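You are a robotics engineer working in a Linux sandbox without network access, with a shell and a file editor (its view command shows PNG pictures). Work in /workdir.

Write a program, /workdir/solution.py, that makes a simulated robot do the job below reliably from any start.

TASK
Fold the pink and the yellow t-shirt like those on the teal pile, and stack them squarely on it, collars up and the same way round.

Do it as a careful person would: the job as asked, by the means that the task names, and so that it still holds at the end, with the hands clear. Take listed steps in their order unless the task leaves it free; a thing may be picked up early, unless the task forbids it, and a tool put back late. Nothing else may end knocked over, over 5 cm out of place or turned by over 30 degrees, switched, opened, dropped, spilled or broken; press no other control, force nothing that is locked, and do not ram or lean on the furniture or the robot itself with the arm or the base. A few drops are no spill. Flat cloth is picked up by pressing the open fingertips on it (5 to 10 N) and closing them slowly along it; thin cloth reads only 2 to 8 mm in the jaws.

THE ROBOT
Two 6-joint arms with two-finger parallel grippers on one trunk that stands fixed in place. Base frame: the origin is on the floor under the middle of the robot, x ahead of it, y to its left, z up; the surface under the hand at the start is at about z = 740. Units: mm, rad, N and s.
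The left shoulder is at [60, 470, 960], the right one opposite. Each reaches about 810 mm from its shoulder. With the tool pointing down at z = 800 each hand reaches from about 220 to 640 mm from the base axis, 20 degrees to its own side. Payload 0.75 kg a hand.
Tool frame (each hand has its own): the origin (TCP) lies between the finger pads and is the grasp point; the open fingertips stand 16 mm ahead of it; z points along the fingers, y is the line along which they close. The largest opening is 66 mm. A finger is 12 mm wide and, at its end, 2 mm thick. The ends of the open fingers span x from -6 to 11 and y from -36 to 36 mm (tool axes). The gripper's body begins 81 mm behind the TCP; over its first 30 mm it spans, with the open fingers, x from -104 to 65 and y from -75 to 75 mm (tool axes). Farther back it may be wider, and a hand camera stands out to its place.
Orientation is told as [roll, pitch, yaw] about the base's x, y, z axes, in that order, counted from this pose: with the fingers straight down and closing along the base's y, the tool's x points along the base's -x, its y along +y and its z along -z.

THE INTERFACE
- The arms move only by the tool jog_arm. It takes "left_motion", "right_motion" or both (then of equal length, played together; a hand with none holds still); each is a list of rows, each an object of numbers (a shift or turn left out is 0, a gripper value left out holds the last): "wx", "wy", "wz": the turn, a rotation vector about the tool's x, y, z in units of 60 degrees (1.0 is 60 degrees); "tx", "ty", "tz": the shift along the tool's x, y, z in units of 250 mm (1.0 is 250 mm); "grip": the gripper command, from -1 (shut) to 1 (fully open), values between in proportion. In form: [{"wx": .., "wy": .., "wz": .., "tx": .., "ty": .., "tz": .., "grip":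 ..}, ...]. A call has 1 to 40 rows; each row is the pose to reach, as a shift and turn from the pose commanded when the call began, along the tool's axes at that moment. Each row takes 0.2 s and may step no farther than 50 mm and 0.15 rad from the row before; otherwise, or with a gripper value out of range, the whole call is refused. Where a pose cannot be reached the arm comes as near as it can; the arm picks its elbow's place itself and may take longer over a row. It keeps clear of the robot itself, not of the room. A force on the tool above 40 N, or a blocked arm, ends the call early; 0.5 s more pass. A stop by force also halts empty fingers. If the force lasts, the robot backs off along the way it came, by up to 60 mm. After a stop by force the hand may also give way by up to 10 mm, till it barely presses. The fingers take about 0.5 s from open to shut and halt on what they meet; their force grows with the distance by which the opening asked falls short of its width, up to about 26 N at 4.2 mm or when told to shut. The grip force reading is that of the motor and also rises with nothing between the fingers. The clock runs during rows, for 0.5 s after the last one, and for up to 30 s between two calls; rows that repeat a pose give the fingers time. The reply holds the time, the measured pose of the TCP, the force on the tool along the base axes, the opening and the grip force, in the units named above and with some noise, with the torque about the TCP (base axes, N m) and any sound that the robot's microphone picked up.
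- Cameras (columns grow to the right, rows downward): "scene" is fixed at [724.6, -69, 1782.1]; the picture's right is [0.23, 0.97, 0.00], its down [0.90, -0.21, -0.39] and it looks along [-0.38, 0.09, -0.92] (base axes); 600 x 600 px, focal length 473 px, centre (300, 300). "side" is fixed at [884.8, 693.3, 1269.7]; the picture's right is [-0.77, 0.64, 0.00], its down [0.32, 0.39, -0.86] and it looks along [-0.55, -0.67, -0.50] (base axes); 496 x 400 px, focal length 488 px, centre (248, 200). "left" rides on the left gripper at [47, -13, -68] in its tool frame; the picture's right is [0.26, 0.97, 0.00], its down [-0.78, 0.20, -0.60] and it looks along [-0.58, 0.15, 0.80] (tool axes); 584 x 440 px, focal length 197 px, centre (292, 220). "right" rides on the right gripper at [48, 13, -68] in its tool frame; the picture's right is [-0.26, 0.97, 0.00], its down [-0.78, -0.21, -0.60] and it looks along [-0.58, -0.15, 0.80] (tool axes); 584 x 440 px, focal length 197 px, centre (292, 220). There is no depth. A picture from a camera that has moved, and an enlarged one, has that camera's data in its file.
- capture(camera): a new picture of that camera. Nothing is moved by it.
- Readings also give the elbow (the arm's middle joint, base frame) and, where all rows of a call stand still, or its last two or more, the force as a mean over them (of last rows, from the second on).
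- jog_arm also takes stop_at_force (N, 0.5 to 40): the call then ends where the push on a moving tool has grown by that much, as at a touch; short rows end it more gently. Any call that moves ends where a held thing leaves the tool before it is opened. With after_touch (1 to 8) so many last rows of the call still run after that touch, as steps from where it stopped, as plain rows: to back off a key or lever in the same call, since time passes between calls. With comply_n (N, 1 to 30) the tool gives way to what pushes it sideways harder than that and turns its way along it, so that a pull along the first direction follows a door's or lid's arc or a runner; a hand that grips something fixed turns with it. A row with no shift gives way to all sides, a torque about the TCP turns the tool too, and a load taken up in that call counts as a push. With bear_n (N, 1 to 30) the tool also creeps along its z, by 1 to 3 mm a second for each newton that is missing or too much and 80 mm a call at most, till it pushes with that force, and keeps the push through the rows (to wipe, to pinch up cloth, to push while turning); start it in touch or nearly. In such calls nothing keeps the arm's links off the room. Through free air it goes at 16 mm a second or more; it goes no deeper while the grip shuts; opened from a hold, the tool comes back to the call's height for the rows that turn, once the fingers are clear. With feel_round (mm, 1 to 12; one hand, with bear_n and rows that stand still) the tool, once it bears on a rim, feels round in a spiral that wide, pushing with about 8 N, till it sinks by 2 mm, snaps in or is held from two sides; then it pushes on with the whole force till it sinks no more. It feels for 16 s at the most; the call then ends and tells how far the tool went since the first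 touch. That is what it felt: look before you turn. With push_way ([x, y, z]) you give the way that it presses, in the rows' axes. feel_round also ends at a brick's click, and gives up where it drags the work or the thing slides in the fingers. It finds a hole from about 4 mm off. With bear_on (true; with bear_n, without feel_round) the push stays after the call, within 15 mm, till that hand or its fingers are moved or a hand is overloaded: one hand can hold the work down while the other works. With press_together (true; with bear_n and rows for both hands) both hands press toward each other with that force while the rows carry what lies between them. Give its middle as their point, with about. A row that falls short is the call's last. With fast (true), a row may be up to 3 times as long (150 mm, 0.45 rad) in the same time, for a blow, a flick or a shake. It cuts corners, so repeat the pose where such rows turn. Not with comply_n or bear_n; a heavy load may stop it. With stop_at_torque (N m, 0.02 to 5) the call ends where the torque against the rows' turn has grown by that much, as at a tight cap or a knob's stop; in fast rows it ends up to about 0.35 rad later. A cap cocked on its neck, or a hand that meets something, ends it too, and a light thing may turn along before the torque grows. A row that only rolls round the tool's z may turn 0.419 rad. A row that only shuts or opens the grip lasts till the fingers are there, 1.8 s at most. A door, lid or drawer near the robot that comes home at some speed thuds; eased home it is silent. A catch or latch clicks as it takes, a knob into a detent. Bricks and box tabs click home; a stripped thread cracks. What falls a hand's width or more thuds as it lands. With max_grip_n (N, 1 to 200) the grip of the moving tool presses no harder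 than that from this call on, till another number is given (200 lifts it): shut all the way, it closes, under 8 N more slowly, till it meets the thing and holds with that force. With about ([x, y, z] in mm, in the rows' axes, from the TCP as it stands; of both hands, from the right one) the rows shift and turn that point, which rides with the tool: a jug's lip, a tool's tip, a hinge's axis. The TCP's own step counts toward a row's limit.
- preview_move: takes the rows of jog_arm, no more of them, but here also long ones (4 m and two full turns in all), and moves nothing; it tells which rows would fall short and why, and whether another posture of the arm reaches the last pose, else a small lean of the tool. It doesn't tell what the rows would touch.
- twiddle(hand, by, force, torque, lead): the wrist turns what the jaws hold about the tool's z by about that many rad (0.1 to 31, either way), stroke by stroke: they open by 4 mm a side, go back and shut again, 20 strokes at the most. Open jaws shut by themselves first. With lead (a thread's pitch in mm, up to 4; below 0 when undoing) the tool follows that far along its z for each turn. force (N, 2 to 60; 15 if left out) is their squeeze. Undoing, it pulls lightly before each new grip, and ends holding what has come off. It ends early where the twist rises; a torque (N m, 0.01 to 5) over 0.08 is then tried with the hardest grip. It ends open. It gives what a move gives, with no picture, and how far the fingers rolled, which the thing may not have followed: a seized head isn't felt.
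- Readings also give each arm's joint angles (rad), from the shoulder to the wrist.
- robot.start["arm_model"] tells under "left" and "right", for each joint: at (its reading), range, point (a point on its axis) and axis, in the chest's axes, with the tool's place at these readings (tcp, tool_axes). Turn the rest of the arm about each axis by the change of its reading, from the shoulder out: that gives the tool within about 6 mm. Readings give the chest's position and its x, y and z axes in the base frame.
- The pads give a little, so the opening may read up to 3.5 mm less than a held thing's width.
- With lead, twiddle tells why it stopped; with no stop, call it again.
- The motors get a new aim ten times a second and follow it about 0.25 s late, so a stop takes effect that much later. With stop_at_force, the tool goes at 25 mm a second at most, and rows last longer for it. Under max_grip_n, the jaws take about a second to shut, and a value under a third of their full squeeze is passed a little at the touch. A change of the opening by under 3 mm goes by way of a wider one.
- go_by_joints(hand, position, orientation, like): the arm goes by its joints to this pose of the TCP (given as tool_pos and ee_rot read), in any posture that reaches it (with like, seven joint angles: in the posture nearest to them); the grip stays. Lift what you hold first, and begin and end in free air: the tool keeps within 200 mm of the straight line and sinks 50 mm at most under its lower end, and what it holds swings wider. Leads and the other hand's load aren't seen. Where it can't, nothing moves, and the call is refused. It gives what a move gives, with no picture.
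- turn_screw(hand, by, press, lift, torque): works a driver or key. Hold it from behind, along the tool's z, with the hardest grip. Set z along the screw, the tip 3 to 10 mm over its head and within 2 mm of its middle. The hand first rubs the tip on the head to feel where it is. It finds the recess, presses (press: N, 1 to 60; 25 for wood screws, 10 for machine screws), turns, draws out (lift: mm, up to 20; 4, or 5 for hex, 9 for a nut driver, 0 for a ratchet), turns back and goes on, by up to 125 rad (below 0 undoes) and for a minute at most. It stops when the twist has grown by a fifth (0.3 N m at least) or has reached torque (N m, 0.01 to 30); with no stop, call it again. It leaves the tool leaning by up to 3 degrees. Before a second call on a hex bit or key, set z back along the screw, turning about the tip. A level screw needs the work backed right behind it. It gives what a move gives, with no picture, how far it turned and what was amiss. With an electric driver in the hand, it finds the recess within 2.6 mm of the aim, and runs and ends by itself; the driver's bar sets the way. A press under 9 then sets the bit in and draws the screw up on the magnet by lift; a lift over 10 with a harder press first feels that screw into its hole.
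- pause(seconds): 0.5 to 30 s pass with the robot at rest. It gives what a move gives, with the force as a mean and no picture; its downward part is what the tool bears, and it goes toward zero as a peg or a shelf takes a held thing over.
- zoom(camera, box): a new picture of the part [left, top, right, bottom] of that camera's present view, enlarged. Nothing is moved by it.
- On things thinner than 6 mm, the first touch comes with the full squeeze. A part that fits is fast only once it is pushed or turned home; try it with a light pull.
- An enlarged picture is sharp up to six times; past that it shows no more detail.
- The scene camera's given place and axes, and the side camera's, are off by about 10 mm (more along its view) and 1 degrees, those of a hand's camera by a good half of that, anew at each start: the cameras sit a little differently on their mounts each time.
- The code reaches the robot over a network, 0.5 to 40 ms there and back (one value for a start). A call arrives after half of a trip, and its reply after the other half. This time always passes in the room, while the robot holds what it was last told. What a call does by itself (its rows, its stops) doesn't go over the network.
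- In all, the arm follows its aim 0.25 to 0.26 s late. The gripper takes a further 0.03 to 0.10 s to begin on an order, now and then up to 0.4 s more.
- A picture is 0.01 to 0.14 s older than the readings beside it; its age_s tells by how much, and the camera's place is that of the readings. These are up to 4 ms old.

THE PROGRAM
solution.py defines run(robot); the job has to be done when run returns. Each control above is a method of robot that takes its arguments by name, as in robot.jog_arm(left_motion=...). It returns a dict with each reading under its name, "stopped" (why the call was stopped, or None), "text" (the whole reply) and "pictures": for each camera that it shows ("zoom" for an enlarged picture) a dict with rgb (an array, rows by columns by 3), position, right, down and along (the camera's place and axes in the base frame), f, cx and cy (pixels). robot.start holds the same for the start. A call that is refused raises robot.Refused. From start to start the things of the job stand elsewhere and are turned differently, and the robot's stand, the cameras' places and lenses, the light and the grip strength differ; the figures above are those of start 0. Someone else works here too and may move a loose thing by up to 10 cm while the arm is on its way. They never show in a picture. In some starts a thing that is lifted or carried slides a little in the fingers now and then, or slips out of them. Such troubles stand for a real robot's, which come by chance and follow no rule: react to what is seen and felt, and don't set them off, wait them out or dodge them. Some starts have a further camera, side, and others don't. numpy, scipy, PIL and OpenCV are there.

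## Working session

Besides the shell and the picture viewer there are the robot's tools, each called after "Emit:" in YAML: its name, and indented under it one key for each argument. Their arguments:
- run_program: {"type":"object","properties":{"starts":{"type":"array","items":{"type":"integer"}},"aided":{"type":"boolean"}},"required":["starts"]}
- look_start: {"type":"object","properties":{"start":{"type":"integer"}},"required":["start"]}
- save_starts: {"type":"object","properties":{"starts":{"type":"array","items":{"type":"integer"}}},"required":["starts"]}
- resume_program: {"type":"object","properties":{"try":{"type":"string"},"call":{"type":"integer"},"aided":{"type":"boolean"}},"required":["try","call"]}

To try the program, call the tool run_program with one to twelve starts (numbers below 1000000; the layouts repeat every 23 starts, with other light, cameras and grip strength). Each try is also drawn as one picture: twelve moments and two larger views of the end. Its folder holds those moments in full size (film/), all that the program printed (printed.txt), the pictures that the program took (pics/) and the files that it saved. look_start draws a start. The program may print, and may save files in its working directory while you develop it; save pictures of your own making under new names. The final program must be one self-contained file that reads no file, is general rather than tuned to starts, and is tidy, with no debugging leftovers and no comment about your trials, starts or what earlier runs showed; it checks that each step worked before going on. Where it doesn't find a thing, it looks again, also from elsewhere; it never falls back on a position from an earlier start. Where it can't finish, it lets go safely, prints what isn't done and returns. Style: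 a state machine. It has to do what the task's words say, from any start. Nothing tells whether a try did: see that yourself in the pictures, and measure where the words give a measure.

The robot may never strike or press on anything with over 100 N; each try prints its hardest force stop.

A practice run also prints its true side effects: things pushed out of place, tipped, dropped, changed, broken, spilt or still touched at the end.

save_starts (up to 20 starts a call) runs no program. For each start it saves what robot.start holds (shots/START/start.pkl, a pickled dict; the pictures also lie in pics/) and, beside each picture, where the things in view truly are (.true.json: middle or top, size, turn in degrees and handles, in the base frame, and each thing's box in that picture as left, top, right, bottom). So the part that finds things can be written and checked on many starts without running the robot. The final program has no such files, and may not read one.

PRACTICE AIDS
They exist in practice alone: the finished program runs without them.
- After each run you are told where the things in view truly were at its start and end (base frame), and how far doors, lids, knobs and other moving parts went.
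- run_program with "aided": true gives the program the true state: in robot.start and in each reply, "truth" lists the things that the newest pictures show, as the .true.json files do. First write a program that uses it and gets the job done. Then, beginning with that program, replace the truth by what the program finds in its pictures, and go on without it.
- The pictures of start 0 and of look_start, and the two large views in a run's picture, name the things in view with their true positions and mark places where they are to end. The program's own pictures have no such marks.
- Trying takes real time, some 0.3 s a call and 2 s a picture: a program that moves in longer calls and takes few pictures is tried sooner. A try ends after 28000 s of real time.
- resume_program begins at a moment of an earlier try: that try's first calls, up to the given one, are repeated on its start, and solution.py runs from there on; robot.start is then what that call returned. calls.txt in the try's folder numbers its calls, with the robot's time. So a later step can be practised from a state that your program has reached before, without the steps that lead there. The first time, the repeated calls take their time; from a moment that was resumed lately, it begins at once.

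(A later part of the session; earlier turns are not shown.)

```bash
cd /workdir && cat src/b_vision.py
```

```text
# -------------------------------------------------------------------- vision

MAP_ORIGIN, MAP_CELL, MAP_SIZE = vec(100, -850), 2., (475, 850)
PILE_LENGTH, PILE_WIDTH, PILE_HEIGHT = 212., 180., 42.


def seam(*corners):
    """Points 8 mm apart along a line on the flat shirt, each as (down from the collar, across from the middle)."""
    corners = np.array(corners, float)
    run = np.r_[0, np.cumsum(norm(np.diff(corners, axis=0)))]
    return np.stack([np.interp(np.arange(0, run[-1], 8), run, values) for values in corners.T], -1)


HEM_LINES = [seam((330, -156), (427, -155), (427, 155), (330, 156))]
SIDE_LINES = [seam((427, 0), (427, 155), (210, 158)),                                       # hem and side seam
              seam((45, 145), (25, 100), (15, 72), (9, 62), (0, 52), (6, 40), (12, 10))]    # shoulder and collar
CORNER_LINES = [seam((427, 0), (427, 155), (272, 157))]
SLEEVE_LINES = [seam((104, 244), (66, 187), (37, 128)), seam((104, 244), (186, 200), (183, 180))]


class Frame(namedtuple('Frame', 'origin angle hand', defaults=(1,))):
    """Axes on the table: the first points along angle, the second to its left, or its right with hand -1."""

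    @property
    def axes(self):
        return np.stack([toward(self.angle), self.hand * toward(self.angle + 90)])

    def point(self, along, across):
        return self.origin + np.stack(np.broadcast_arrays(along, across), -1) @ self.axes

    def local(self, points):
        return (points - self.origin) @ self.axes.T


Box = namedtuple('Box', 'frame length width')


def projection(picture):
    """The matrix that takes a point of the base frame to a pixel."""
    lens = np.array([[picture['f'], 0, picture['cx']], [0, picture['f'], picture['cy']], [0, 0, 1]])
    turn = np.stack([picture['right'], picture['down'], picture['along']])
    return lens @ np.c_[turn, -turn @ picture['position']]


def pixel(picture, point):
    u, v, depth = projection(picture) @ vec(*point, 1)
    return vec(u, v) / depth


def remounted(picture, error):
    """The picture with its camera shifted and turned by the six parts of the error."""
    turn = Rotation.from_rotvec(np.radians(error[3:])).as_matrix()
    return {**picture, 'position': picture['position'] + error[:3],
            **{axis: turn @ picture[axis] for axis in ('right', 'down', 'along')}}


def from_above(picture, height):
    """The picture as a map of the level plane at this height."""
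    x, y = MAP_ORIGIN
    plane = np.array([[MAP_CELL, 0, x], [0, MAP_CELL, y], [0, 0, TABLE_Z + height], [0, 0, 1]])
    rgb = cv2.GaussianBlur(np.maximum(picture['rgb'], 1).astype(np.uint8), (3, 3), .8)
    return cv2.warpPerspective(rgb, projection(picture) @ plane, MAP_SIZE,
                               flags=cv2.INTER_LINEAR | cv2.WARP_INVERSE_MAP)


def chroma(rgb):
    return -np.diff(np.log(rgb.astype(np.float32) + 4), axis=-1)


def cells(points):
    column, row = np.moveaxis(np.rint((points - MAP_ORIGIN) / MAP_CELL).astype(int), -1, 0)
    return row.clip(0, MAP_SIZE[1] - 1), column.clip(0, MAP_SIZE[0] - 1)


def points_of(mask):
    return np.argwhere(mask)[:, ::-1] * MAP_CELL + MAP_ORIGIN


def grid(first, second):
    return np.stack(np.meshgrid(first, second, indexing='ij'), -1)


def disc(radius):
    return cv2.getStructuringElement(cv2.MORPH_ELLIPSE, (2 * int(radius / MAP_CELL) + 1,) * 2)


def opened(mask, radius):
    return cv2.morphologyEx(mask.astype(np.uint8), cv2.MORPH_OPEN, disc(radius))


class Patch:
    """The cloth of one colour, seen from above."""

    def __init__(self, colour, height, camera, coloured, hidden):
        self.colour, self.height, self.camera = colour, height, camera
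        contours, _ = cv2.findContours(cv2.morphologyEx(coloured, cv2.MORPH_CLOSE, disc(6)),
                                       cv2.RETR_EXTERNAL, cv2.CHAIN_APPROX_NONE)
        contour = max(contours, key=cv2.contourArea)
        self.mask = cv2.fillPoly(np.zeros_like(coloured), [contour], 1)
        self.outline = contour[:, 0] * MAP_CELL + MAP_ORIGIN
        self.hidden = cv2.dilate(hidden, disc(8)) > 0
        self.edges = self.outline[~self.hidden[cells(self.outline)]]
        self.points = points_of(self.mask)
        self.middle = self.points.mean(0)
        self.area = len(self.points) * MAP_CELL ** 2
        within, without = (cv2.distanceTransform(mask, cv2.DIST_L2, 5) for mask in (self.mask, 1 - self.mask))
        self.depth = (within - without) * MAP_CELL
        self.printed = np.zeros_like(coloured)      # where it shows the white print
        self.creases = 0.                           # the share of it that lies in the shadow of creases

    def inside(self, point, depth, jaw=vec(0, 0)):
        """The point nearest to the given one that lies this deep in the cloth, as do those at jaw to either side."""
        room = np.min([self.depth[cells(self.points + k * jaw)] + 10 * abs(k) for k in (-1, 0, 1)], axis=0)
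        deep = self.points[room >= min(depth, room.max())]
        return deep[norm(deep - point).argmin()]

    def corner(self, frame, way, among=True):
        """The point of the outline that lies farthest this way in the frame."""
        return self.outline[np.where(among, frame.local(self.outline) @ way, -np.inf).argmax()]

    def extent(self, frame, axis, position, band=8):
        """Where the cloth begins and ends along one axis of the frame, at a position on the other."""
        local = frame.local(self.points)
        distance = np.abs(local[:, 1 - axis] - position)
        values = local[distance < distance.min() + band, axis]
        return values.min(), values.max()

    def box(self, angle):
        """The rectangle that the cloth fills, its length taken along the side nearest to angle."""
        centre, _, turn = cv2.minAreaRect(self.outline.astype(np.float32))
        start = Frame(vec(*centre), angle + wrap(turn - angle, 90))

        def misfit(q):
            return (np.abs(Frame(q[:2], q[2]).local(self.outline)) - q[3:] / 2).max(1)

        size = np.ptp(start.local(self.outline), axis=0) - 10
        q = least_squares(misfit, [*centre, start.angle, *size], loss='soft_l1', f_scale=3).x
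        return Box(Frame(q[:2], q[2]), *q[3:])

    def top_of_pile(self, size):
        """The frame of a folded shirt of this size, along it toward the collar; a part of it in view is enough."""
        if len(self.edges) < 60:
            raise Mishap('too little of the pile is in view')
        shrink = (self.colour == 'teal') * (PILE_HEIGHT - 8) / (self.camera[2] - TABLE_Z)       # its sides show as well
        half = size / 2

        def misfit(q):
            frame = Frame(q[:2], q[2])
            below, local = frame.local(self.camera[:2]), frame.local(self.edges)
            high, low = half + shrink * np.maximum(0, below - half), -half + shrink * np.minimum(0, below + half)
            return np.maximum(local - high, low - local).max(1)

        corner = vec(self.edges[:, 0].min() + half[0], self.edges[:, 1].max() - half[1])
        q = least_squares(misfit, [*corner, 0], loss='cauchy', f_scale=8).x
        return Frame(q[:2], q[2])

    def find(self, lines, anchor, hand, angles):
        """Lay lines of the flat shirt on the outline; gives the shirt's frame and the share of each line that fits."""
        line, starts = np.concatenate(lines), []
        inner = line + 25 * (vec(150, 0) - line) / norm(vec(150, 0) - line)[:, None]
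        for angle in angles:
            turned = Frame(vec(0, 0), angle, hand)
            origins = self.outline[::2, None] - turned.point(*anchor)
            on, beside = (self.depth[cells(origins + turned.point(*points.T))] for points in (line, inner))
            cost = (np.minimum(np.abs(on), 20) + 20 * (beside < 0)).mean(1)
            starts.append((cost.min(), *origins[cost.argmin(), 0], angle))

        def misfit(q, points=line):
            places = (Frame(q[:2], q[2], hand).point(*points.T) - MAP_ORIGIN) / MAP_CELL
            return ndimage.map_coordinates(self.depth, places.T[::-1], order=1, output=float, mode='nearest')

        q = least_squares(misfit, min(starts)[1:], loss='cauchy', f_scale=6, x_scale=[1, 1, .3]).x
        return Frame(q[:2], q[2], hand), [np.interp(np.abs(misfit(q, part)), [7, 20], [1, 0]).mean() for part in lines]

    def far_side(self, at_hem):
        """Fit the far half of a shirt that lies across the table, its hem likely on this side if one is given."""
        def merit(found):
            along, across = found[0].local(self.outline).T
            spilt = (along < -20) | (along > 450) | (across > np.where(along < 215, 265, 178))
            return vec(.65, .35) @ found[1] - spilt.mean() - .15 * found[0].hand * SIDE.get(at_hem, 0)

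        return max((self.find(SIDE_LINES, (427, 140), hand, np.arange(-33, 34, 3) - 90 * hand) for hand in (1, -1)),
                   key=merit)

    def far_hem(self):
        """The shirt's frame if its hem is the far edge, or None."""
        frame, fits = self.find(HEM_LINES, (427, 140), 1, np.arange(-36, 37, 3))
        return frame if fits[0] > .9 and not self.hidden[cells(frame.point(427, vec(-150, 150)))].any() else None

    def far_corner(self):
        """The place of a hem corner that points away from the robot, or None."""
        frame, fits = self.find(CORNER_LINES, (427, 140), 1, np.arange(-78, -11, 3))
        corner = frame.point(427, 155)
        return corner if fits[0] > .9 and corner[0] > self.outline[:, 0].max() - 25 else None

    def far_sleeve(self):
        """The shirt's frame as given by a sleeve that sticks out from the far edge, or None."""
        for hand in (1, -1):
            frame, fits = self.find(SLEEVE_LINES, (98, 235), hand, 180 + hand * np.arange(-10, 111, 4))
            armpit, cuff = cells(frame.point(205, 180)), cells(frame.point(104, 244))
            if min(fits) > .85 and self.depth[armpit] < -5 and not (self.hidden[armpit] or self.hidden[cuff]):
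                return frame
        return None

    def print_share(self, frame, along, across):
        """How much of this part of the cloth shows the white print."""
        return self.printed[cells(frame.point(*grid(np.arange(*along, 2), np.arange(*across, 2)).T))].mean()

    def print_is_upright(self, angle):
        """Whether the print shows, its slim lower part pointing no other way than away from a collar at this angle."""
        marks = points_of(self.printed)
        if len(marks) < 100:
            return False
        density = cv2.GaussianBlur(self.printed.astype(np.float32), (0, 0), 12 / MAP_CELL)
        upward = marks[density[cells(marks)].argmax()] - marks.mean(0)
        return norm(upward) < 15 or abs(wrap(angle_of(upward) - angle)) < 55


class Eyes:
    """A camera that looks down on the table."""

    def __init__(self, robot, camera, error):
        self.robot, self.camera, self.error = robot, camera, error
        self.whole = None                               # its last whole picture
        self.tone, self.brightness = vec(0, 0), 0.      # how it shows the bare table

    def capture(self):
        self.whole = remounted(self.robot.capture(camera=self.camera)['pictures'][self.camera], self.error)
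        return self.whole

    def zoom(self, xy, size):
        u, v, depth = projection(self.whole) @ vec(*xy, TABLE_Z, 1)
        rows, columns = self.whole['rgb'].shape[:2]
        half = int(min(size / 2 * self.whole['f'] / depth, rows / 2, columns / 2))
        u, v = int(np.clip(u / depth, half, columns - half)), int(np.clip(v / depth, half, rows - half))
        reply = self.robot.zoom(camera=self.camera, box=[u - half, v - half, u + half, v + half])
        return remounted(reply['pictures']['zoom'], self.error)

    def learn_table(self, xy):
        """Learn the table's colour from the area round xy."""
        top = from_above(self.capture(), 0)[cells(xy + grid(np.arange(-155, 155, 6), np.arange(-250, 250, 6)))]
        top = top[top[..., 1] >= .75 * np.percentile(top[..., 1], 75)]
        self.tone, self.brightness = np.median(chroma(top), 0), np.median(top[:, 1])

    def table_edge(self):
        """The x of the table's near edge."""
        self.learn_table(vec(625, 0))
        xs = np.arange(130, 560, 2.)
        profile = np.median(from_above(self.whole, 0)[cells(grid(xs, np.arange(-110, 110, 2)))], axis=1)
        unlike = 3 * norm(chroma(profile) - self.tone) + np.abs(np.log((profile[:, 1] + 4) / self.brightness))
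        step = np.minimum(unlike[:-6], .8) - unlike[6:]
        beyond = np.maximum.accumulate(unlike[::-1])[::-1][6:]
        return xs[3:-3][(step - beyond).argmax()]

    def patch(self, picture, colour, height):
        view = from_above(picture, height)
        red, yellow = np.moveaxis(chroma(view) - self.tone, -1, 0)
        strength = {'yellow': np.where(red > -.15, yellow / .64, 0),
                    'pink': np.where((red > .08) & (yellow < .05), (red - yellow) / .66, 0),
                    'teal': -red / .85}[colour]
        strength = strength * np.interp(view[..., 1], [240, 252], [1, 2])       # glare washes colours out
        lit = view.max(-1) > .27 * self.brightness
        sure = opened((strength > .3) & lit, 8) > 0
        if sure.sum() * MAP_CELL ** 2 < 2500:
            return None
        level = min(1, np.percentile(strength[sure], 35))
        coloured = opened((strength > .45 * level) & lit, 4)
        dark = view.max(-1) < np.where(yellow < -.1, .8, .45) * self.brightness        # the arms are black and grey
        patch = Patch(colour, height, picture['position'], coloured, opened(dark & (coloured == 0), 6))
        patch.printed = (strength < .55 * level) & (view[..., 1] > .8 * self.brightness) & (patch.depth > 4)
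        shade = cv2.GaussianBlur(view[..., 0].astype(np.float32), (0, 0), .7)
        grooves, inner = shade < .88 * cv2.morphologyEx(shade, cv2.MORPH_CLOSE, disc(14)), patch.depth > 14
        patch.creases = (grooves & inner).sum() / max(1, inner.sum())
        return patch

    def look(self, colour, height=4.):
        """The cloth of this colour, from an enlarged picture, or None."""
        rough = self.patch(self.capture(), colour, height)
        if rough is None:
            return None
        low, high = rough.outline.min(0), rough.outline.max(0)
        return self.patch(self.zoom((low + high) / 2, norm(high - low) + 100), colour, height)

    def require_unmoved(self, patch):
        now = self.patch(self.capture(), patch.colour, patch.height)
        if now and (cv2.dilate(patch.mask | patch.hidden, disc(10))[cells(now.points)] == 0).sum() > 350:
            raise Moved(f'the {patch.colour} cloth has been moved')

    def fingertip(self, picture, pose):
        """The pixel at which the picture shows the tips of shut fingers, or None."""
        tip = pose.tip
        sight = tip - picture['position']
        forward = unit((pose.axes[:, 2] - sight * pose.axes[2, 2] / sight[2])[:2])
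        view = from_above(picture, tip[2] - TABLE_Z)
        black = (view.max(-1) < .5 * self.brightness) & (np.ptp(view, axis=-1) < .25 * view.max(-1) + 4)
        around = cv2.circle(np.zeros(black.shape, np.uint8), [int(i) for i in cells(tip[:2])[::-1]], 35, 1, -1)
        parts, count = ndimage.label(black & (around > 0))
        if not count:
            return None
        dark = points_of(parts == 1 + np.bincount(parts.ravel())[1:].argmax())
        ahead = dark @ forward
        end = dark[ahead > ahead.max() - 6]
        if len(dark) < 100 or norm(np.ptp(end, axis=0)) > 26 or norm(end - tip[:2]).max() > 67:
            return None
        return pixel(picture, vec(*(end.mean(0) + 4 * forward), tip[2]))


def fit_errors(sightings, touches):
    """The joint offsets and the camera error that best explain where fingertips were seen and met the table."""
    usual = vec(*[1.1, .6, .6, 2.7, 2.7] * 2, 7, 7, 15, .7, .7, .7)

    def split(q):
        return dict(zip(HANDS, (q * usual)[:10].reshape(2, 5))), (q * usual)[10:]

    def misfit(q, tolerance):
        offsets, error = split(q)
        seen = [(pixel(remounted(picture, error), with_joints_turned(h, pose, offsets[h]).tip) - spot) * 900 / picture['f']
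                for h, pose, picture, spot in sightings]
        felt = [with_joints_turned(h, pose, offsets[h]).lowest - TABLE_Z for h, pose in touches]
        misses = [vec(1.5 * miss) for miss in felt] + seen
        return np.concatenate([1.5 * q, *(miss / (1 + (norm(miss) / tolerance) ** 2) ** .4 for miss in misses)])

    q = np.zeros(16)
    for tolerance in 12, 4:
        q = least_squares(misfit, q, args=(tolerance,), ftol=1e-3).x
    return split(q)
```

```bash
cd /workdir && cat src/a_motion.py
```

```text
"""Fold the pink and the yellow t-shirt and stack them on the teal pile.

Each shirt is shaken out, laid flat across the table, folded in from both sides
and halved. The pile is then slid to where both hands reach it, the folded
shirts are turned over onto it, and it is slid back to its place.
Lengths are in mm, angles in degrees, and heights count from the table top.
"""
import re
from collections import Counter, namedtuple

import cv2
import numpy as np
from scipy import ndimage
from scipy.optimize import least_squares
from scipy.spatial import cKDTree
from scipy.spatial.transform import Rotation, Slerp

LEFT, RIGHT = HANDS = ('left', 'right')
SIDE = {LEFT: 1, RIGHT: -1}
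OTHER = {LEFT: RIGHT, RIGHT: LEFT}
TABLE_Z = 740.


class Mishap(Exception):
    """A step did not go as planned."""


class Moved(Mishap):
    """Someone else has moved the thing that the hand was going for."""


class Stopped(Mishap):
    """The robot ended a move early; if a force did it, rows are those that had been begun."""

    def __init__(self, reason, rows):
        super().__init__(f'a move ended early: {reason}')
        self.rows = rows


def vec(*values):
    return np.array(values, float)


def norm(v):
    return np.linalg.norm(v, axis=-1)


def unit(v):
    return v / (norm(v) + 1e-9)


def toward(angle):
    return vec(np.cos(np.radians(angle)), np.sin(np.radians(angle)))


def angle_of(v):
    return np.degrees(np.arctan2(v[1], v[0]))


def wrap(angle, period=360):
    return (angle + period / 2) % period - period / 2


# ---------------------------------------------------------------- kinematics

SHOULDER = {LEFT: vec(60, 470, 960), RIGHT: vec(60, -470, 960)}
UPPER_ARM, FOREARM, HAND, FINGERTIP, ELBOW_OFFSET = 305.9, 300., 200., 16., 0.1974
SWINGS, TILTS = (a.ravel() for a in np.meshgrid(np.arange(-90, 91, 2.), np.arange(-30, 120, 1.)))
LEANS = np.radians(sorted(np.arange(-90, 110, .5), key=abs))


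class Pose(namedtuple('Pose', 'tcp axes')):
    def shifted(self, x=0., y=0., z=0.):
        return Pose(self.tcp + vec(x, y, z), self.axes)

    def rolled(self, angle):
        return Pose(self.tcp, self.axes @ Rotation.from_euler('z', -angle, degrees=True).as_matrix())

    @property
    def tip(self):
        return self.tcp + self.axes @ vec(2.5, 0, FINGERTIP)

    @property
    def lowest(self):
        return self.tip[2] - 8.5 * abs(self.axes[2, 0])


def forearm(hand, wrist, slack=0.):
    """Whether the wrist is in reach, the arm's bearing and the forearm's angle from straight up (rad)."""
    w = wrist - SHOULDER[hand]
    radius = np.hypot(w[..., 0], w[..., 1]) + slack
    span, slope = np.hypot(radius, w[..., 2]), np.arctan2(radius, w[..., 2])

    def corner(near, far):
        return np.arccos(np.clip((near ** 2 + span ** 2 - far ** 2) / (2 * near * span), -1, 1))

    in_reach = (span < 597) & (slope - corner(UPPER_ARM, FOREARM) - ELBOW_OFFSET < 1.2)
    return in_reach, np.arctan2(w[..., 1], w[..., 0]), slope + corner(FOREARM, UPPER_ARM)


def feasible(hand, tcp, fingers, slack=0.):
    """Whether the arm gets there with its wrist neither straight nor bent too far."""
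    in_reach, bearing, slope = forearm(hand, tcp - fingers * HAND, slack)
    outward = fingers[..., 0] * np.cos(bearing) + fingers[..., 1] * np.sin(bearing)
    inward = SIDE[hand] * (fingers[..., 0] * np.sin(bearing) - fingers[..., 1] * np.cos(bearing))
    bend = outward * np.cos(slope) - fingers[..., 2] * np.sin(slope)
    ahead = outward * np.sin(slope) + fingers[..., 2] * np.cos(slope)
    return in_reach & (bend + 3 * np.maximum(0, inward - .15) > .17) & (ahead > -.487)


def pointing(heading, tilt):
    heading, tilt = np.broadcast_arrays(np.radians(heading), np.radians(tilt))
    return np.stack([np.sin(tilt) * np.cos(heading), np.sin(tilt) * np.sin(heading), -np.cos(tilt)], -1)


def tool_axes(heading, tilt, roll=0.):
    return Rotation.from_euler('ZYZ', [heading, -tilt, roll], degrees=True).as_matrix() @ np.diag([-1., 1., -1.])


def steepest(height):
    """The tilt at which the gripper's body still clears the table."""
    return np.interp(height, [2, 40, 120], [52, 72, 120])


def reach(height):
    """How far from its shoulder a hand's fingertips get at this height."""
    fingers = pointing(0, np.arange(30, steepest(height) + 1, 2.))
    radii = np.arange(450, 820, 2.)
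    tips = vec(*SHOULDER[LEFT][:2], TABLE_Z + height) + radii[:, None, None] * vec(1, 0, 0)
    return radii[feasible(LEFT, tips - FINGERTIP * fingers, fingers, 6).any(1)].max(initial=450)


def overreach(hand, xy, height=0.):
    return norm(xy - SHOULDER[hand][:2]) - reach(height)


def farthest_x(hand, y, height):
    return SHOULDER[hand][0] + np.sqrt(max(0, reach(height) ** 2 - (y - SHOULDER[hand][1]) ** 2))


def drawn_in(hand, xy):
    """The place on the table, brought toward the robot if the hand does not reach it."""
    return vec(min(xy[0], farthest_x(hand, xy[1], 0) + 8), xy[1])


def crossing(x, height=0.):
    """How far a hand gets past the robot's middle at this x."""
    return np.sqrt(max(0, reach(height) ** 2 - (x - SHOULDER[LEFT][0]) ** 2)) - SHOULDER[LEFT][1]


def radial(hand, xy):
    return angle_of(vec(*xy) - SHOULDER[hand][:2])


def at(hand, xy, height, heading=None, tilt=0., roll=0., gap=0.):
    """The feasible pose nearest to the wish, with the lowest corner of the fingertips at xy and height.

    The fingers lean by tilt toward heading (outward from the shoulder if None); gap is the jaws' opening.
    """
    xy = vec(*xy)
    xy -= max(0, overreach(hand, xy, height)) * toward(radial(hand, xy))
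    headings = (radial(hand, xy) if heading is None else heading) + SWINGS
    tip, fingers = vec(*xy, TABLE_Z + height), pointing(headings, TILTS)
    allowed = feasible(hand, tip - FINGERTIP * fingers, fingers, 3) & (TILTS <= steepest(height) + 1)
    best = np.where(allowed, 2 * SWINGS ** 2 + (TILTS - tilt) ** 2, np.inf).argmin()
    if not allowed[best]:
        raise Mishap(f'the {hand} hand does not reach {tip.round()}')
    if abs(roll) > 165:
        _, bearing, slope = forearm(hand, tip - (HAND + FINGERTIP) * fingers[best])
        hinge = unit(np.cross(pointing(np.degrees(bearing), 180 - np.degrees(slope)), fingers[best]))
        limit = 168 + np.degrees(np.arccos(np.clip(hinge @ tool_axes(headings[best], TILTS[best])[:, 1], -1, 1)))
        roll = np.clip(roll, -limit, limit)
    axes = tool_axes(headings[best], TILTS[best], roll)
    low = np.clip(-4 * axes[2], -1, 1)
    return Pose(tip - axes @ vec(2.5 + 8.5 * low[0], gap / 2 * low[1], FINGERTIP), axes)


def with_joints_turned(hand, pose, turns):
    """The pose that results when the arm's first five joints are turned by these angles."""
    shoulder, wrist = SHOULDER[hand], pose.tcp - HAND * pose.axes[:, 2]
    bearing, slope = np.degrees(forearm(hand, wrist)[1:])
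    along, level = pointing(bearing, 180 - slope), pointing(bearing + 90, 90)
    points = shoulder, shoulder, wrist - FOREARM * along, wrist, wrist
    axes = np.stack([vec(0, 0, 1), level, level, along, unit(np.cross(along, pose.axes[:, 2]))])
    for point, turn in zip(points[::-1], Rotation.from_rotvec(axes * np.radians(turns)[:, None]).as_matrix()[::-1]):
        pose = Pose(point + turn @ (pose.tcp - point), turn @ pose.axes)
    return pose


def leaned(hand, tcp, axes):
    """The axes, leaned outward or inward by as little as makes the pose feasible."""
    if feasible(hand, tcp, axes[:, 2]):
        return axes
    turns = Rotation.from_rotvec(LEANS[:, None] * vec(*toward(radial(hand, tcp[:2]) - 90), 0))
    return turns[int(feasible(hand, tcp, turns.apply(axes[:, 2])).argmax())].as_matrix() @ axes


def reachable(hand, pose):
    """The pose, drawn toward the shoulder until some lean makes it feasible."""
    for _ in range(20):
        if feasible(hand, pose.tcp, leaned(hand, *pose)[:, 2]):
            break
        pose = pose.shifted(*-3 * toward(radial(hand, pose.tcp[:2])))
    return pose


def against_sag(hand, pose):
    """The pose, raised by as much as the soft arm hangs under its own weight."""
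    pivot = SHOULDER[hand] + vec(60, -60 * SIDE[hand], 120)
    turn = Rotation.from_rotvec(-.0155 * vec(SIDE[hand], 1, 0)).as_matrix()
    return Pose(pivot + turn @ (pose.tcp - pivot), turn @ pose.axes)


# -------------------------------------------------------------------- motion

SHUT, AJAR, OPEN = -1., -.3, 1.
HELD_WIDTH, TWO_LAYERS, BOTH_HALVES = .6, 1.5, 5.4
SLOW_STEP = 40.
SHORTFALL = r'(left|right) hand out of reach\D*(\d+)(?:.*?short by ([\d.]+) mm and ([\d.]+) rad)?'
Leg = namedtuple('Leg', 'poses grip step rows', defaults=(None, 70., 1))


def raised(poses, z):
    return {hand: pose.shifted(z=z) for hand, pose in poses.items()}


def pressing(hand, xy, top, share, *posture):
    """The pose at which the soft arm presses with about share times 10 N on a thing this high, without skidding."""
    radius = norm(xy - SHOULDER[hand][:2])
    back, down = (share * np.interp(radius, [330, 520, 700], way) for way in ([4, 6, 15], [4, 10, 19]))
    return at(hand, xy - back * toward(radial(hand, xy)), top - down, *posture)


def rest(rows):
    return Leg({}, rows=rows)


def aside(*hands):
    """A leg that clears the view of the table's middle."""
    return Leg({h: at(h, (330, 480 * SIDE[h]), 245) for h in hands}, step=120)


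def parked(*hands):
    """A leg that clears the view of the whole table."""
    return Leg({h: at(h, (200, 760 * SIDE[h]), 295) for h in hands}, step=120)


def sides(frame, along, half, height, tilt, roll, gap=0., grip=None, step=50., rows=1):
    """A leg with the hands pointing at each other from both sides of the frame's first axis."""
    return Leg({h: at(h, frame.point(along, half * SIDE[h]), height, frame.angle - 85 * SIDE[h], tilt, roll * SIDE[h], gap)
                for h in HANDS}, grip, step, rows)


class Arms:
    def __init__(self, robot):
        self.robot = robot
        self.reply = robot.start
        self.offsets = {h: np.zeros(5) for h in HANDS}      # by how much each joint stands off its reading
        self.sent = {h: self.read(h) for h in HANDS}        # the last commanded poses, as the robot reckons them
        self.aim = dict(self.sent)                          # and as they truly are
        self.adrift = set()                                 # hands whose commanded pose is known only roughly

    def read(self, hand):
        turn = Rotation.from_euler('xyz', self.reply[f'{hand}_ee_rot']).as_matrix()
        return Pose(vec(*self.reply[f'{hand}_tool_pos']), turn @ tool_axes(0, 0))

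    def measured(self, hand):
        return with_joints_turned(hand, self.read(hand), self.offsets[hand])

    def set_offsets(self, offsets):
        self.offsets = offsets
        self.aim = {h: with_joints_turned(h, self.sent[h], offsets[h]) for h in HANDS}

    def camera_error(self, hand):
        """By how much the hand's camera is shifted and turned from where it is read."""
        read, true = self.read(hand), self.measured(hand)
        shift = true.tcp - read.tcp + (true.axes - read.axes) @ vec(48, -13 * SIDE[hand], -68)
        return np.r_[shift, np.degrees(Rotation.from_matrix(true.axes @ read.axes.T).as_rotvec())]

    def lag(self, hand):
        return self.measured(hand).tcp - self.aim[hand].tcp

    def height(self, hand):
        return self.aim[hand].tip[2] - TABLE_Z

    def joints(self, hand):
        return self.reply[f'{hand}_joint angles']

    def span(self):
        return norm(self.measured(LEFT).tip - self.measured(RIGHT).tip)

    def support(self, hand):
        return self.reply[f'{hand}_contact_force'][2]

    def opening(self, hand):
        return self.reply[f'{hand}_gripper_width']

    def holds(self, hand):
        return HELD_WIDTH < self.opening(hand) < 19

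    def holding(self):
        return [h for h in HANDS if self.holds(h)]

    def require_hold(self, *hands):
        for hand in hands:
            if not self.holds(hand):
                raise Mishap(f'the {hand} hand has lost the cloth')

    def rows(self, legs):
        """Cut the legs into rows: each is the number of its leg and a pose for every hand that the legs move."""
        here = {h: self.aim[h] for h in HANDS if any(h in leg.poses for leg in legs)}
        rows, fine = [], np.linspace(0, 1, 31)
        for number, leg in enumerate(legs):
            goal = {**here, **{h: reachable(h, pose) for h, pose in leg.poses.items()}}
            turns, cost = {}, np.full(30, 1e-6)
            for h in here:
                way = goal[h].tcp - here[h].tcp
                plain = Slerp([0, 1], Rotation.from_matrix([here[h].axes, goal[h].axes]))(fine).as_matrix()
                turns[h] = Rotation.from_matrix(
                    [plain[0]] + [leaned(h, here[h].tcp + k * way, a) for k, a in zip(fine[1:], plain[1:])])
                turning = (turns[h][1:] * turns[h][:-1].inv()).magnitude() / (.35 if leg.step > 90 else .28)
                cost = np.maximum(cost, np.maximum(norm(way) / 30 / leg.step, turning))
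            total = np.r_[0, np.cumsum(cost)]
            count = int(max(leg.rows, np.ceil(total[-1])))
            shares = np.interp(np.linspace(0, total[-1], count + 1)[1:], total, fine)
            axes = {h: Slerp(fine, turns[h])(shares).as_matrix() for h in here}
            rows += [(number, {h: Pose(here[h].tcp + k * (goal[h].tcp - here[h].tcp), axes[h][i]) for h in here})
                     for i, k in enumerate(shares)]
            here = rows[-1][1]
        return rows

    def uncorrected(self, hand, pose):
        return with_joints_turned(hand, pose, -self.offsets[hand])

    def encode(self, hand, pose, leg):
        (origin, axes), pose = self.sent[hand], self.uncorrected(hand, pose)
        shift = axes.T @ (pose.tcp - origin) / 250
        turn = Rotation.from_matrix(axes.T @ pose.axes).as_rotvec() / (np.pi / 3)
        row = dict(zip(('tx', 'ty', 'tz', 'wx', 'wy', 'wz'), map(float, (*shift, *turn))))
        return {**row, 'grip': float(leg.grip)} if hand in leg.poses and leg.grip is not None else row

    def go_by_joints(self, hand, pose, like):
        """Bring a hand to this pose by its joints, which also fixes its commanded pose."""
        sent = self.uncorrected(hand, pose)
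        tcp, axes = against_sag(hand, sent)
        turn = Rotation.from_matrix(axes @ tool_axes(0, 0).T).as_euler('xyz')
        try:
            self.reply = self.robot.go_by_joints(hand=hand, position=tcp.tolist(), orientation=turn.tolist(),
                                                 like=[float(angle) for angle in like])
        except self.robot.Refused:
            return
        self.aim[hand], self.sent[hand] = pose, sent
        self.adrift.discard(hand)
        if self.reply['stopped']:
            self.lose_track(*HANDS)

    def lose_track(self, *hands):
        self.adrift.update(hands)
        for hand in hands:
            self.aim[hand], self.sent[hand] = self.measured(hand), self.read(hand)

    def play(self, legs, rows):
        """Send the rows; gives how many of them were done, which is fewer if one lay a little out of reach."""
        motions = {f'{h}_motion': [self.encode(h, poses[h], legs[number]) for number, poses in rows] for h in rows[0][1]}
        try:
            self.reply = self.robot.jog_arm(fast=True, **motions)
        except self.robot.Refused as refusal:
            raise Mishap(f'a move was refused: {refusal}') from refusal
        stopped = self.reply['stopped']
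        if stopped:
            self.lose_track(*HANDS)
            row = re.search(r'row (\d+).*force', stopped)
            raise Stopped(stopped, rows[:int(row[1])] if row else [])
        short = re.findall(SHORTFALL, self.reply['text'])
        done = min([len(rows), *(int(row) for _, row, _, _ in short)])
        for hand, pose in rows[done - 1][1].items():
            self.aim[hand], self.sent[hand] = pose, self.uncorrected(hand, pose)
        self.lose_track(*(hand for hand, *_ in short))
        if any(not mm or float(mm) > 22 or float(rad) > .3 for _, _, mm, rad in short):
            raise Mishap('a pose is out of reach')
        return done

    def move(self, *legs):
        """Play the legs. Speed alone can trip the force limit, so a fast leg that is stopped goes on slowly."""
        for hand in [h for h in HANDS if h in self.adrift and not self.holds(h) and self.height(h) > 150]:
            self.go_by_joints(hand, self.aim[hand], self.joints(hand))
        rows = self.rows(legs)
        try:
            while rows:
                done = self.play(legs, rows[:40])
                fell_short, rows = done < len(rows[:40]), rows[done:]
                if fell_short:
                    number, poses = rows[0]
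                    rows[:1] = [(number, bridge) for _, bridge in self.rows([Leg(poses, step=legs[number].step)])]
        except Stopped as stop:
            begun = [number for number, _ in stop.rows if legs[number].poses]
            if not begun or legs[begun[-1]].step <= SLOW_STEP:
                raise
            self.move(*(leg._replace(step=min(leg.step, SLOW_STEP)) for leg in legs[begun[-1]:]))

    def unwind(self):
        """Open, lift and roll back each hand that is rolled over."""
        wound = [h for h in HANDS if abs(self.joints(h)[4] + self.joints(h)[6]) > 2.4 or abs(self.joints(h)[4]) > 2.4]
        if wound:
            try:
                self.move(*(Leg({h: self.aim[h].shifted(y=out * SIDE[h], z=up) for h in wound}, 0., SLOW_STEP, 3)
                            for out, up in ((0, 3), (60, 100))))
            finally:
                for h in wound:
                    self.go_by_joints(h, aside(h).poses[h], (0, 0, 0, 1.7, 0, 1.4, 0))

    def let_go(self, *hands):
        """Open the hands and lift them; cloth that is still found between the fingers is shaken off."""
        poses = {h: self.aim[h] for h in hands}
        loosen = [Leg(raised(poses, 1), AJAR), Leg(raised(poses, 20), AJAR, rows=2), Leg(raised(poses, 45), .2)]
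        for _ in range(3):
            self.move(*loosen, Leg(raised(poses, 100)), Leg(raised(poses, 101), SHUT))
            poses = {h: pose for h, pose in poses.items() if self.holds(h)}
            if not poses:
                return
            loosen = [Leg({h: pose.shifted(*shift) for h, pose in poses.items()}, OPEN, step=140)
                      for shift in [(0, 0, 100), (40, 0, 30), (-20, 30, 110), (0, -40, 30), (0, 0, 110), (0, 0, 20)]]
        raise Mishap('the cloth clings to the fingers')

    def release(self, *hands):
        self.let_go(*hands)
        self.move(aside(*hands))
```

```bash
cd /workdir && ls runs | tail -20; cat dev/shim.py | head -120; cat dev/b.py; cat dev/ed.py
```

```text
069_start170
069_start179
069_start181
069_start187
069_start188
070_start1
071_start190
071_start191
071_start194
071_start196
071_start200
071_start202
071_start203
071_start204
071_start205
071_start207
071_start210
071_start211
072_start204
073_start204


# ===== dev shim
import pickle, glob, time, traceback, functools
np.set_printoptions(precision=0, suppress=True, linewidth=200)
def log(*a):
    with open('log.txt', 'a') as f: f.write(' '.join(map(str, a)) + '\n')
class Proxy:
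    def __init__(s, r): s.r, s.n, s.start, s.Refused, s.t, s.truth = r, 0, r.start, r.Refused, 0, None
    def __getattr__(s, k):
        def f(**kw):
            o = getattr(s.r, k)(**kw); s.n += 1; s.t = o.get('t', s.t); s.truth = o.get('truth') or s.truth; return o
        return f
G = {'state': '', 'hist': [], 'k': 0}
def _wrap(cls, name, after):
    f = getattr(cls, name)
    @functools.wraps(f)
    def g(s, *a, **k):
        o = f(s, *a, **k); after(s, o, *a, **k); return o
    setattr(cls, name, g)
_move = Arms.move
def move(s, *legs):
    try: _move(s, *legs)
    finally:
        L = s.reply; ex = [l for l in L['text'].split('\n') if not l.startswith(('t:', 'left_', 'right_', 'chest')) and l and 'joints allow' not in l and 'stops so far' not in l]
        log(f"  mv#{s.robot.n} t{L['t']}", *[f"{h[0]}:{s.measured(h).tip-vec(0,0,740)} e{s.measured(h).tcp-s.aim[h].tcp} Fz{L[h+'_contact_force'][2]:.0f} w{L[h+'_gripper_width']}" for h in HANDS], L['stopped'] or '', (ex, [L[h+'_joint angles'] for h in HANDS]) if ex else '')
Arms.move = move
def _save(s, o, picture, colour, height):
    G['view'] = (picture, height, 0, o)
_wrap(Eyes, 'patch', _save)
def _look(s, o, colour, height=4.):
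    if o is None: return
    G['k'] += 1; G['name'] = f"v{G['k']:02d}_{s.robot.n}_{G['state']}"; p, h, off, _ = G['view']
    G['im'] = from_above(p, h)[..., ::-1].copy(); G['mid'] = (o.outline.min(0) + o.outline.max(0)) / 2; _flush()
    pickle.dump(dict(picture={k: v for k, v in p.items() if k != 'rgb'}, png=cv2.imencode('.png', p['rgb'])[1], height=h, offset=off, tone=s.tone, brightness=s.brightness, colour=colour), open(G['name'] + '.pkl', 'wb'))
def _flush():
    r, c = cells(G['mid']); im = np.pad(G['im'], ((170, 170), (170, 170), (0, 0)))
    cv2.imwrite(G['name'] + '.jpg', im[r:r + 340, c:c + 340].transpose(1, 0, 2)[::-1, ::-1])
def _px(p): return tuple(int(v) for v in cells(p)[::-1])
def _poly(P): cv2.polylines(G['im'], [np.array([_px(p) for p in P])], True, (255, 0, 0), 1); _flush()
_wrap(Eyes, 'look', _look)
def _fs(s, o, *a):
    log('  fit', o[0].point(213, 0), f'{o[0].angle:.0f}', '/'.join('%.0f' % (100 * v) for v in o[1]), f'A{s.area/1000:.0f} p{s.print_share(o[0], (75, 215), (-25, 60)):.2f}', *[round(s.extent(o[0], 1, d)[0]) for d in (70, 220, 380)])
    if min(o[1][:2]) > .4:
        for l in SIDE_LINES: cv2.polylines(G['im'], [np.array([_px(p) for p in o[0].point(*l.T)])], False, (255, 0, 0), 1)
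    _flush()
_wrap(Patch, 'far_side', _fs)
def _bx(s, o, a):
    log('  box', o.frame.origin, f'{o.frame.angle:.0f} {o.length:.0f}x{o.width:.0f} ext', np.ptp(o.frame.local(s.outline), axis=0), f'c{100*s.creases:.0f}'); _poly([o.frame.point(i * o.length / 2, j * o.width / 2) for i, j in ((1, 1), (1, -1), (-1, -1), (-1, 1))])
_wrap(Patch, 'box', _bx)
_wrap(Patch, 'top_of_pile', lambda s, o, *a: o and (log('  pile', o.origin, round(o.angle, 1)), _poly([o.point(i * 106, j * 90) for i, j in ((1, 1), (1, -1), (-1, -1), (-1, 1))])))
_pinch = Job.pinch
def pinch(s, patch, wishes, *a, **k):
    for w in wishes.values(): cv2.circle(G['im'], _px(w[0]), 4, (255, 0, 0), -1)
    _flush(); log('  pinch', {h: w[0] for h, w in wishes.items()}); return _pinch(s, patch, wishes, *a, **k)
Job.pinch = pinch
def _state(name):
    f = getattr(Job, name)
    @functools.wraps(f)
    def g(s):
        r = s.arms.robot; G['state'] = name; log(f'STATE {name} call {r.n} t {r.t}' + (f' span {s.shirt.span:.0f}' if name in ('walk','spread') else f' edge {s.edge:.0f}' if name=='make_room' else ''))
        d = {k: v for k, v in vars(s).items() if k not in ('arms', 'eyes')}
        G['hist'].append(dict(n=r.n, t=s.arms.reply['t'], k=G['k'], state=name, job=enc(d), aim=enc(s.arms.aim), sent=enc(s.arms.sent), offsets=s.arms.offsets, eyes={k: v for k, v in vars(s.eyes).items() if k not in ('robot', 'whole')}, pos=[s.arms.reply[h + '_tool_pos'] for h in HANDS]))
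        pickle.dump(G['hist'], open('state.pkl', 'wb'))
        if STOP(s, name): return None
        return f(s)
    setattr(Job, name, g)
def enc(o):
    if isinstance(o, Shirt): return ('@Shirt', enc(vars(o)))
    if isinstance(o, (Pose, Frame, Box, Layer)): return ('@' + type(o).__name__, [enc(v) for v in o])
    if type(o) is dict: return {k: enc(v) for k, v in o.items()}
    return [enc(v) for v in o] if type(o) is list else o
def dec(o):
    if type(o) is tuple and isinstance(o[0], str) and o[0][0] == '@':
        if o[0] != '@Shirt': return globals()[o[0][1:]](*dec(o[1]))
        s = Shirt(''); vars(s).update(dec(o[1])); return s
    if type(o) is dict: return {k: dec(v) for k, v in o.items()}
    return [dec(v) for v in o] if type(o) is list else o
STOP = lambda job, name: False
SETUP = lambda job: None
def run(robot):
    try:
        for n, f in list(vars(Job).items()):
            if callable(f) and not hasattr(f, '__wrapped__') and f.__code__.co_argcount == 1 and n not in ('put_down', 'turn_back_overhang', 'see_pile') and not n.startswith('_'): _state(n)
        r = Proxy(robot); resumed = 'left_tool_pos' not in r.start or r.start['t'] > 1
        if resumed: r.start = {**robot.pause(seconds=.5), 'pictures': robot.capture(camera='scene')['pictures']}
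        job = Job(r); state = 'survey'
        if resumed:
            H = [h for f in sorted(glob.glob('/workdir/runs/*/state.pkl')) for h in pickle.load(open(f, 'rb'))]
            h = min(H, key=lambda h: round(abs(h['t'] + .6 - r.start['t']) + norm(np.array(h['pos']) - [r.start[k + '_tool_pos'] for k in HANDS]).sum(), 1))
            vars(job).update(dec(h['job'])); job.arms.aim = dec(h['aim']); job.arms.sent = dec(h['sent']); job.arms.offsets = h['offsets']; vars(job.eyes).update(h['eyes']); state = h['state']; r.n = h['n'] + 2; G['k'] = h['k']
        job.run(getattr(job, SETUP(job) or state)); log('END', r.t)
    except Exception as e:
        log(traceback.format_exc())
print = log
_fe = fit_errors
def fit_errors(S, T):
    pickle.dump(([(h, tuple(q), {k: v for k, v in p.items() if k != 'rgb'}, u) for h, q, p, u in S], [(h, tuple(q)) for h, q in T]), open('cal.pkl', 'wb'))
    o, e = _fe(S, T); f = lambda a: ','.join('%.1f' % v for v in a); g = lambda a: ','.join('%.0f' % v for v in a)
    log('  cal', f(o[LEFT]), f(o[RIGHT]), f(e))
    log('  res', g(norm(pixel(remounted(p, e), with_joints_turned(h, q, o[h]).tip) - u) * 900 / p['f'] for h, q, p, u in S), g(with_joints_turned(h, q, o[h]).lowest - 740 for h, q in T))
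    return o, e

def side(job, P, size=420):
    r = job.arms.robot
    if 'side' not in G:
        try: G['side'] = r.capture(camera='side')['pictures']['side']
        except Exception: G['side'] = None
    p = G['side']
    if p is None: return
    u, v = pixel(p, vec(*P)); H, W = p['rgb'].shape[:2]; k = min(size / 2 * p['f'] / norm(vec(*P) - p['position']), H / 2); u = np.clip(u, k, W - k); v = np.clip(v, k, H - k)
    im = r.zoom(camera='side', box=[int(u - k), int(v - k), int(u + k), int(v + k)])['pictures']['zoom']['rgb']; G['k'] += 1
    cv2.imwrite(f"v{G['k']:02d}_{r.n}_side{G['state']}.jpg", cv2.resize(im[..., ::-1], (340, 340), interpolation=cv2.INTER_AREA))
def truth(job, tag):
    T = job.arms.robot.truth or []
    T = T.get('things', T) if isinstance(T, dict) else T
    log('  true', tag, *[t['name'].replace('folded ', '')[0] + str(vec(*t['centre']) - [0, 0, 740]) + (f"top{t['top_z']-740:.0f}" if 'neck' in t else '') for t in T if 'shirt' in t['name'] and ('teal' in t['name'] or t['centre'][2] > 775)])
def final_view(job):
    r = job.arms.robot; xy = job.home - 230 * toward(radial(RIGHT, job.home))
    job.arms.move(Leg({RIGHT: at(RIGHT, xy, 300)}, OPEN, step=120), rest(2))
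"""b.py RUNDIR STATE N [maxlines]: print the Nth block of a state"""
import sys,re
B=[b for b in open(sys.argv[1]+'/log.txt').read().split('STATE ') if b.startswith(sys.argv[2]+' ')]
for n in sys.argv[3].split(','):
    for l in B[int(n)].strip().split('\n')[:int(sys.argv[4]) if len(sys.argv)>4 else 99]:
        l=re.sub(r'(\d)\.(?=[ \],])',r'\1',l); l=re.sub(r' +',' ',l).replace('[ ','['); l=re.sub(r'mv#(\d+) t\S+',r'\1',l); l=re.sub(r'\(the readings.*|; the commanded.*','',l).replace('the force on the tool passed its limit at','F'); print(l[:230])
import re
def sub(f,a,b):
    p='/workdir/src/'+{'a':'a_motion','b':'b_vision','c':'c_job'}[f]+'.py'; s=open(p).read(); assert s.count(a)==1,(s.count(a),a); open(p,'w').write(s.replace(a,b))
def fn(f,name,new):
    """replace a whole def (method or function)"""
    p='/workdir/src/'+{'a':'a_motion','b':'b_vision','c':'c_job'}[f]+'.py'; s=open(p).read()
    m=re.search(r'^( *)def '+name+r'\(.*\n(?:(?:\1 +.*)?\n)*',s,re.M); old=m[0].rstrip('\n')
    open(p,'w').write(s.replace(old,new.strip('\n'),1) if new else s.replace(old+'\n\n','',1))
```

```bash
cd /workdir && awk '/STATE return_pile/{f=1} f' runs/071_start191/log.txt | grep -v 'mv#' | head -40; grep -m3 'pile' runs/071_start191/log.txt; python3 dev/b.py runs/071_start191 return_pile 0 45 | cut -c1-130 | sed -E 's/l:\[[^]]*\] e\[[^]]*\] Fz\S+ w\S+//'
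```

```text
STATE return_pile call 408 t 526.0
  pile [ 413. -194.] -3.3
  pile [ 742. -366.] -1.3
  pile [ 741. -366.] -1.2
  pile [ 741. -366.] -1.1
  pile [ 742. -367.] -1.2
return_pile: the pile does not slide into place
STATE return_pile call 481 t 594.2
  pile [ 742. -367.] -1.5
  pile [ 741. -367.] -1.6
  pile [ 741. -367.] -1.4
  pile [ 742. -368.] -0.9
  pile [ 742. -368.] -1.0
return_pile: the pile does not slide into place
STATE return_pile call 549 t 658.9
  pile [ 743. -370.] -0.4
STATE plan call 552 t 660.3
STATE report call 552 t 660.3
  true end
END 662.4
STATE fetch_pile call 326 t 431.9
  pile [ 751. -386.] 1.3
  pile [ 416. -191.] -1.0
return_pile call 408 t 526.0
 409  r:[202 -753 278] e[2 6 -17] Fz-3 w0.0 
 pile [413 -194] -3.3
 412  r:[424 -189 124] e[-0 -1 4] Fz4 w66.2 
 414  r:[425 -187 82] e[1 2 6] Fz4 w66.2 
 415  r:[423 -189 71] e[3 3 7] Fz6 w66.2 
 416  r:[424 -188 65] e[4 4 10] Fz7 w66.1 
 417  r:[425 -187 61] e[5 5 13] Fz15 w66.1 
 418  r:[466 -202 61] e[-4 18 13] Fz13 w66.1 
 419  r:[599 -274 60] e[-1 24 16] Fz14 w66.1 
 420  r:[747 -354 53] e[3 31 16] Fz12 w66.1 
 421  r:[751 -353 60] e[7 31 26] Fz16 w66.1 
 422  r:[758 -365 60] e[6 47 26] Fz14 w66.2 
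 423  r:[207 -760 284] e[7 -0 -11] Fz-4 w66.2 
 pile [742 -366] -1.3
 426  r:[756 -357 124] e[3 4 2] Fz4 w66.2 
 428  r:[753 -356 79] e[1 4 2] Fz3 w66.2 
 429  r:[743 -359 63] e[5 4 10] Fz6 w66.2 
 430  r:[744 -359 61] e[6 4 16] Fz9 w66.2 
 431  r:[746 -359 61] e[7 4 21] Fz11 w66.2 
 432  r:[746 -358 60] e[8 5 24] Fz15 w66.2 
 433  r:[746 -358 60] e[7 8 24] Fz13 w66.2 
 434  r:[748 -359 59] e[6 16 23] Fz14 w66.2 
 435  r:[749 -359 60] e[5 25 24] Fz14 w66.2 
 436  r:[750 -361 60] e[3 44 24] Fz12 w66.2 
 437  r:[750 -361 59] e[3 44 26] Fz14 w66.2 
 438  r:[196 -754 276] e[-4 5 -19] Fz-4 w66.2 
 pile [741 -366] -1.2
 441  r:[753 -362 128] e[1 -0 6] Fz4 w66.2 
 443  r:[752 -360 80] e[1 1 3] Fz5 w66.2 
 444  r:[743 -362 62] e[5 2 9] Fz5 w66.2 
 445  r:[745 -361 60] e[7 2 15] Fz9 w66.2 
 446  r:[745 -361 60] e[8 2 20] Fz12 w66.1 
 447  r:[746 -361 59] e[9 2 23] Fz14 w66.2 
 448  r:[747 -361 59] e[8 6 23] Fz14 w66.2 
 449  r:[748 -361 59] e[7 14 22] Fz14 w66.2 
 450  r:[749 -362 59] e[5 23 23] Fz13 w66.2 
 451  r:[750 -363 59] e[2 43 23] Fz14 w66.2 
 452  r:[202 -749 279] e[2 10 -16] Fz-4 w66.2 
 pile [741 -366] -1.1
 455  r:[755 -360 122] e[3 2 0] Fz3 w66.2 
 457  r:[752 -360 75] e[1 2 -1] Fz4 w66.2 
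 458  r:[744 -362 62] e[7 1 8] Fz6 w66.2 
 459  r:[744 -362 60] e[7 1 15] Fz10 w66.2 
 460  r:[746 -362 59] e[8 1 20] Fz12 w66.2 
```

```bash
cd /workdir && grep -n 'STATE\|limit' runs/071_start196/log.txt | grep -B1 limit | cut -c1-220 | sed -E 's/ +/ /g' | head -30
```

```text
292:STATE second_side call 295 t 385.6
295: mv#299 t389.9 l:[621. 160. 56.] e[0. 0. 0.] Fz1 w36.0 r:[ 680. -138. 73.] e[0. 0. 0.] Fz-2 w36.2 stopped in row 2 (right hand): the force on the tool passed its limit at 40 N (the readings are from after the sto
296: mv#299 t389.9 l:[621. 160. 56.] e[0. 0. 0.] Fz1 w36.0 r:[ 680. -138. 73.] e[0. 0. 0.] Fz-2 w36.2 stopped in row 2 (right hand): the force on the tool passed its limit at 40 N (the readings are from after the sto
297:second_side: a move ended early: stopped in row 2 (right hand): the force on the tool passed its limit at 40 N (the readings are from after the stop); the commanded pose is now the measured one
```

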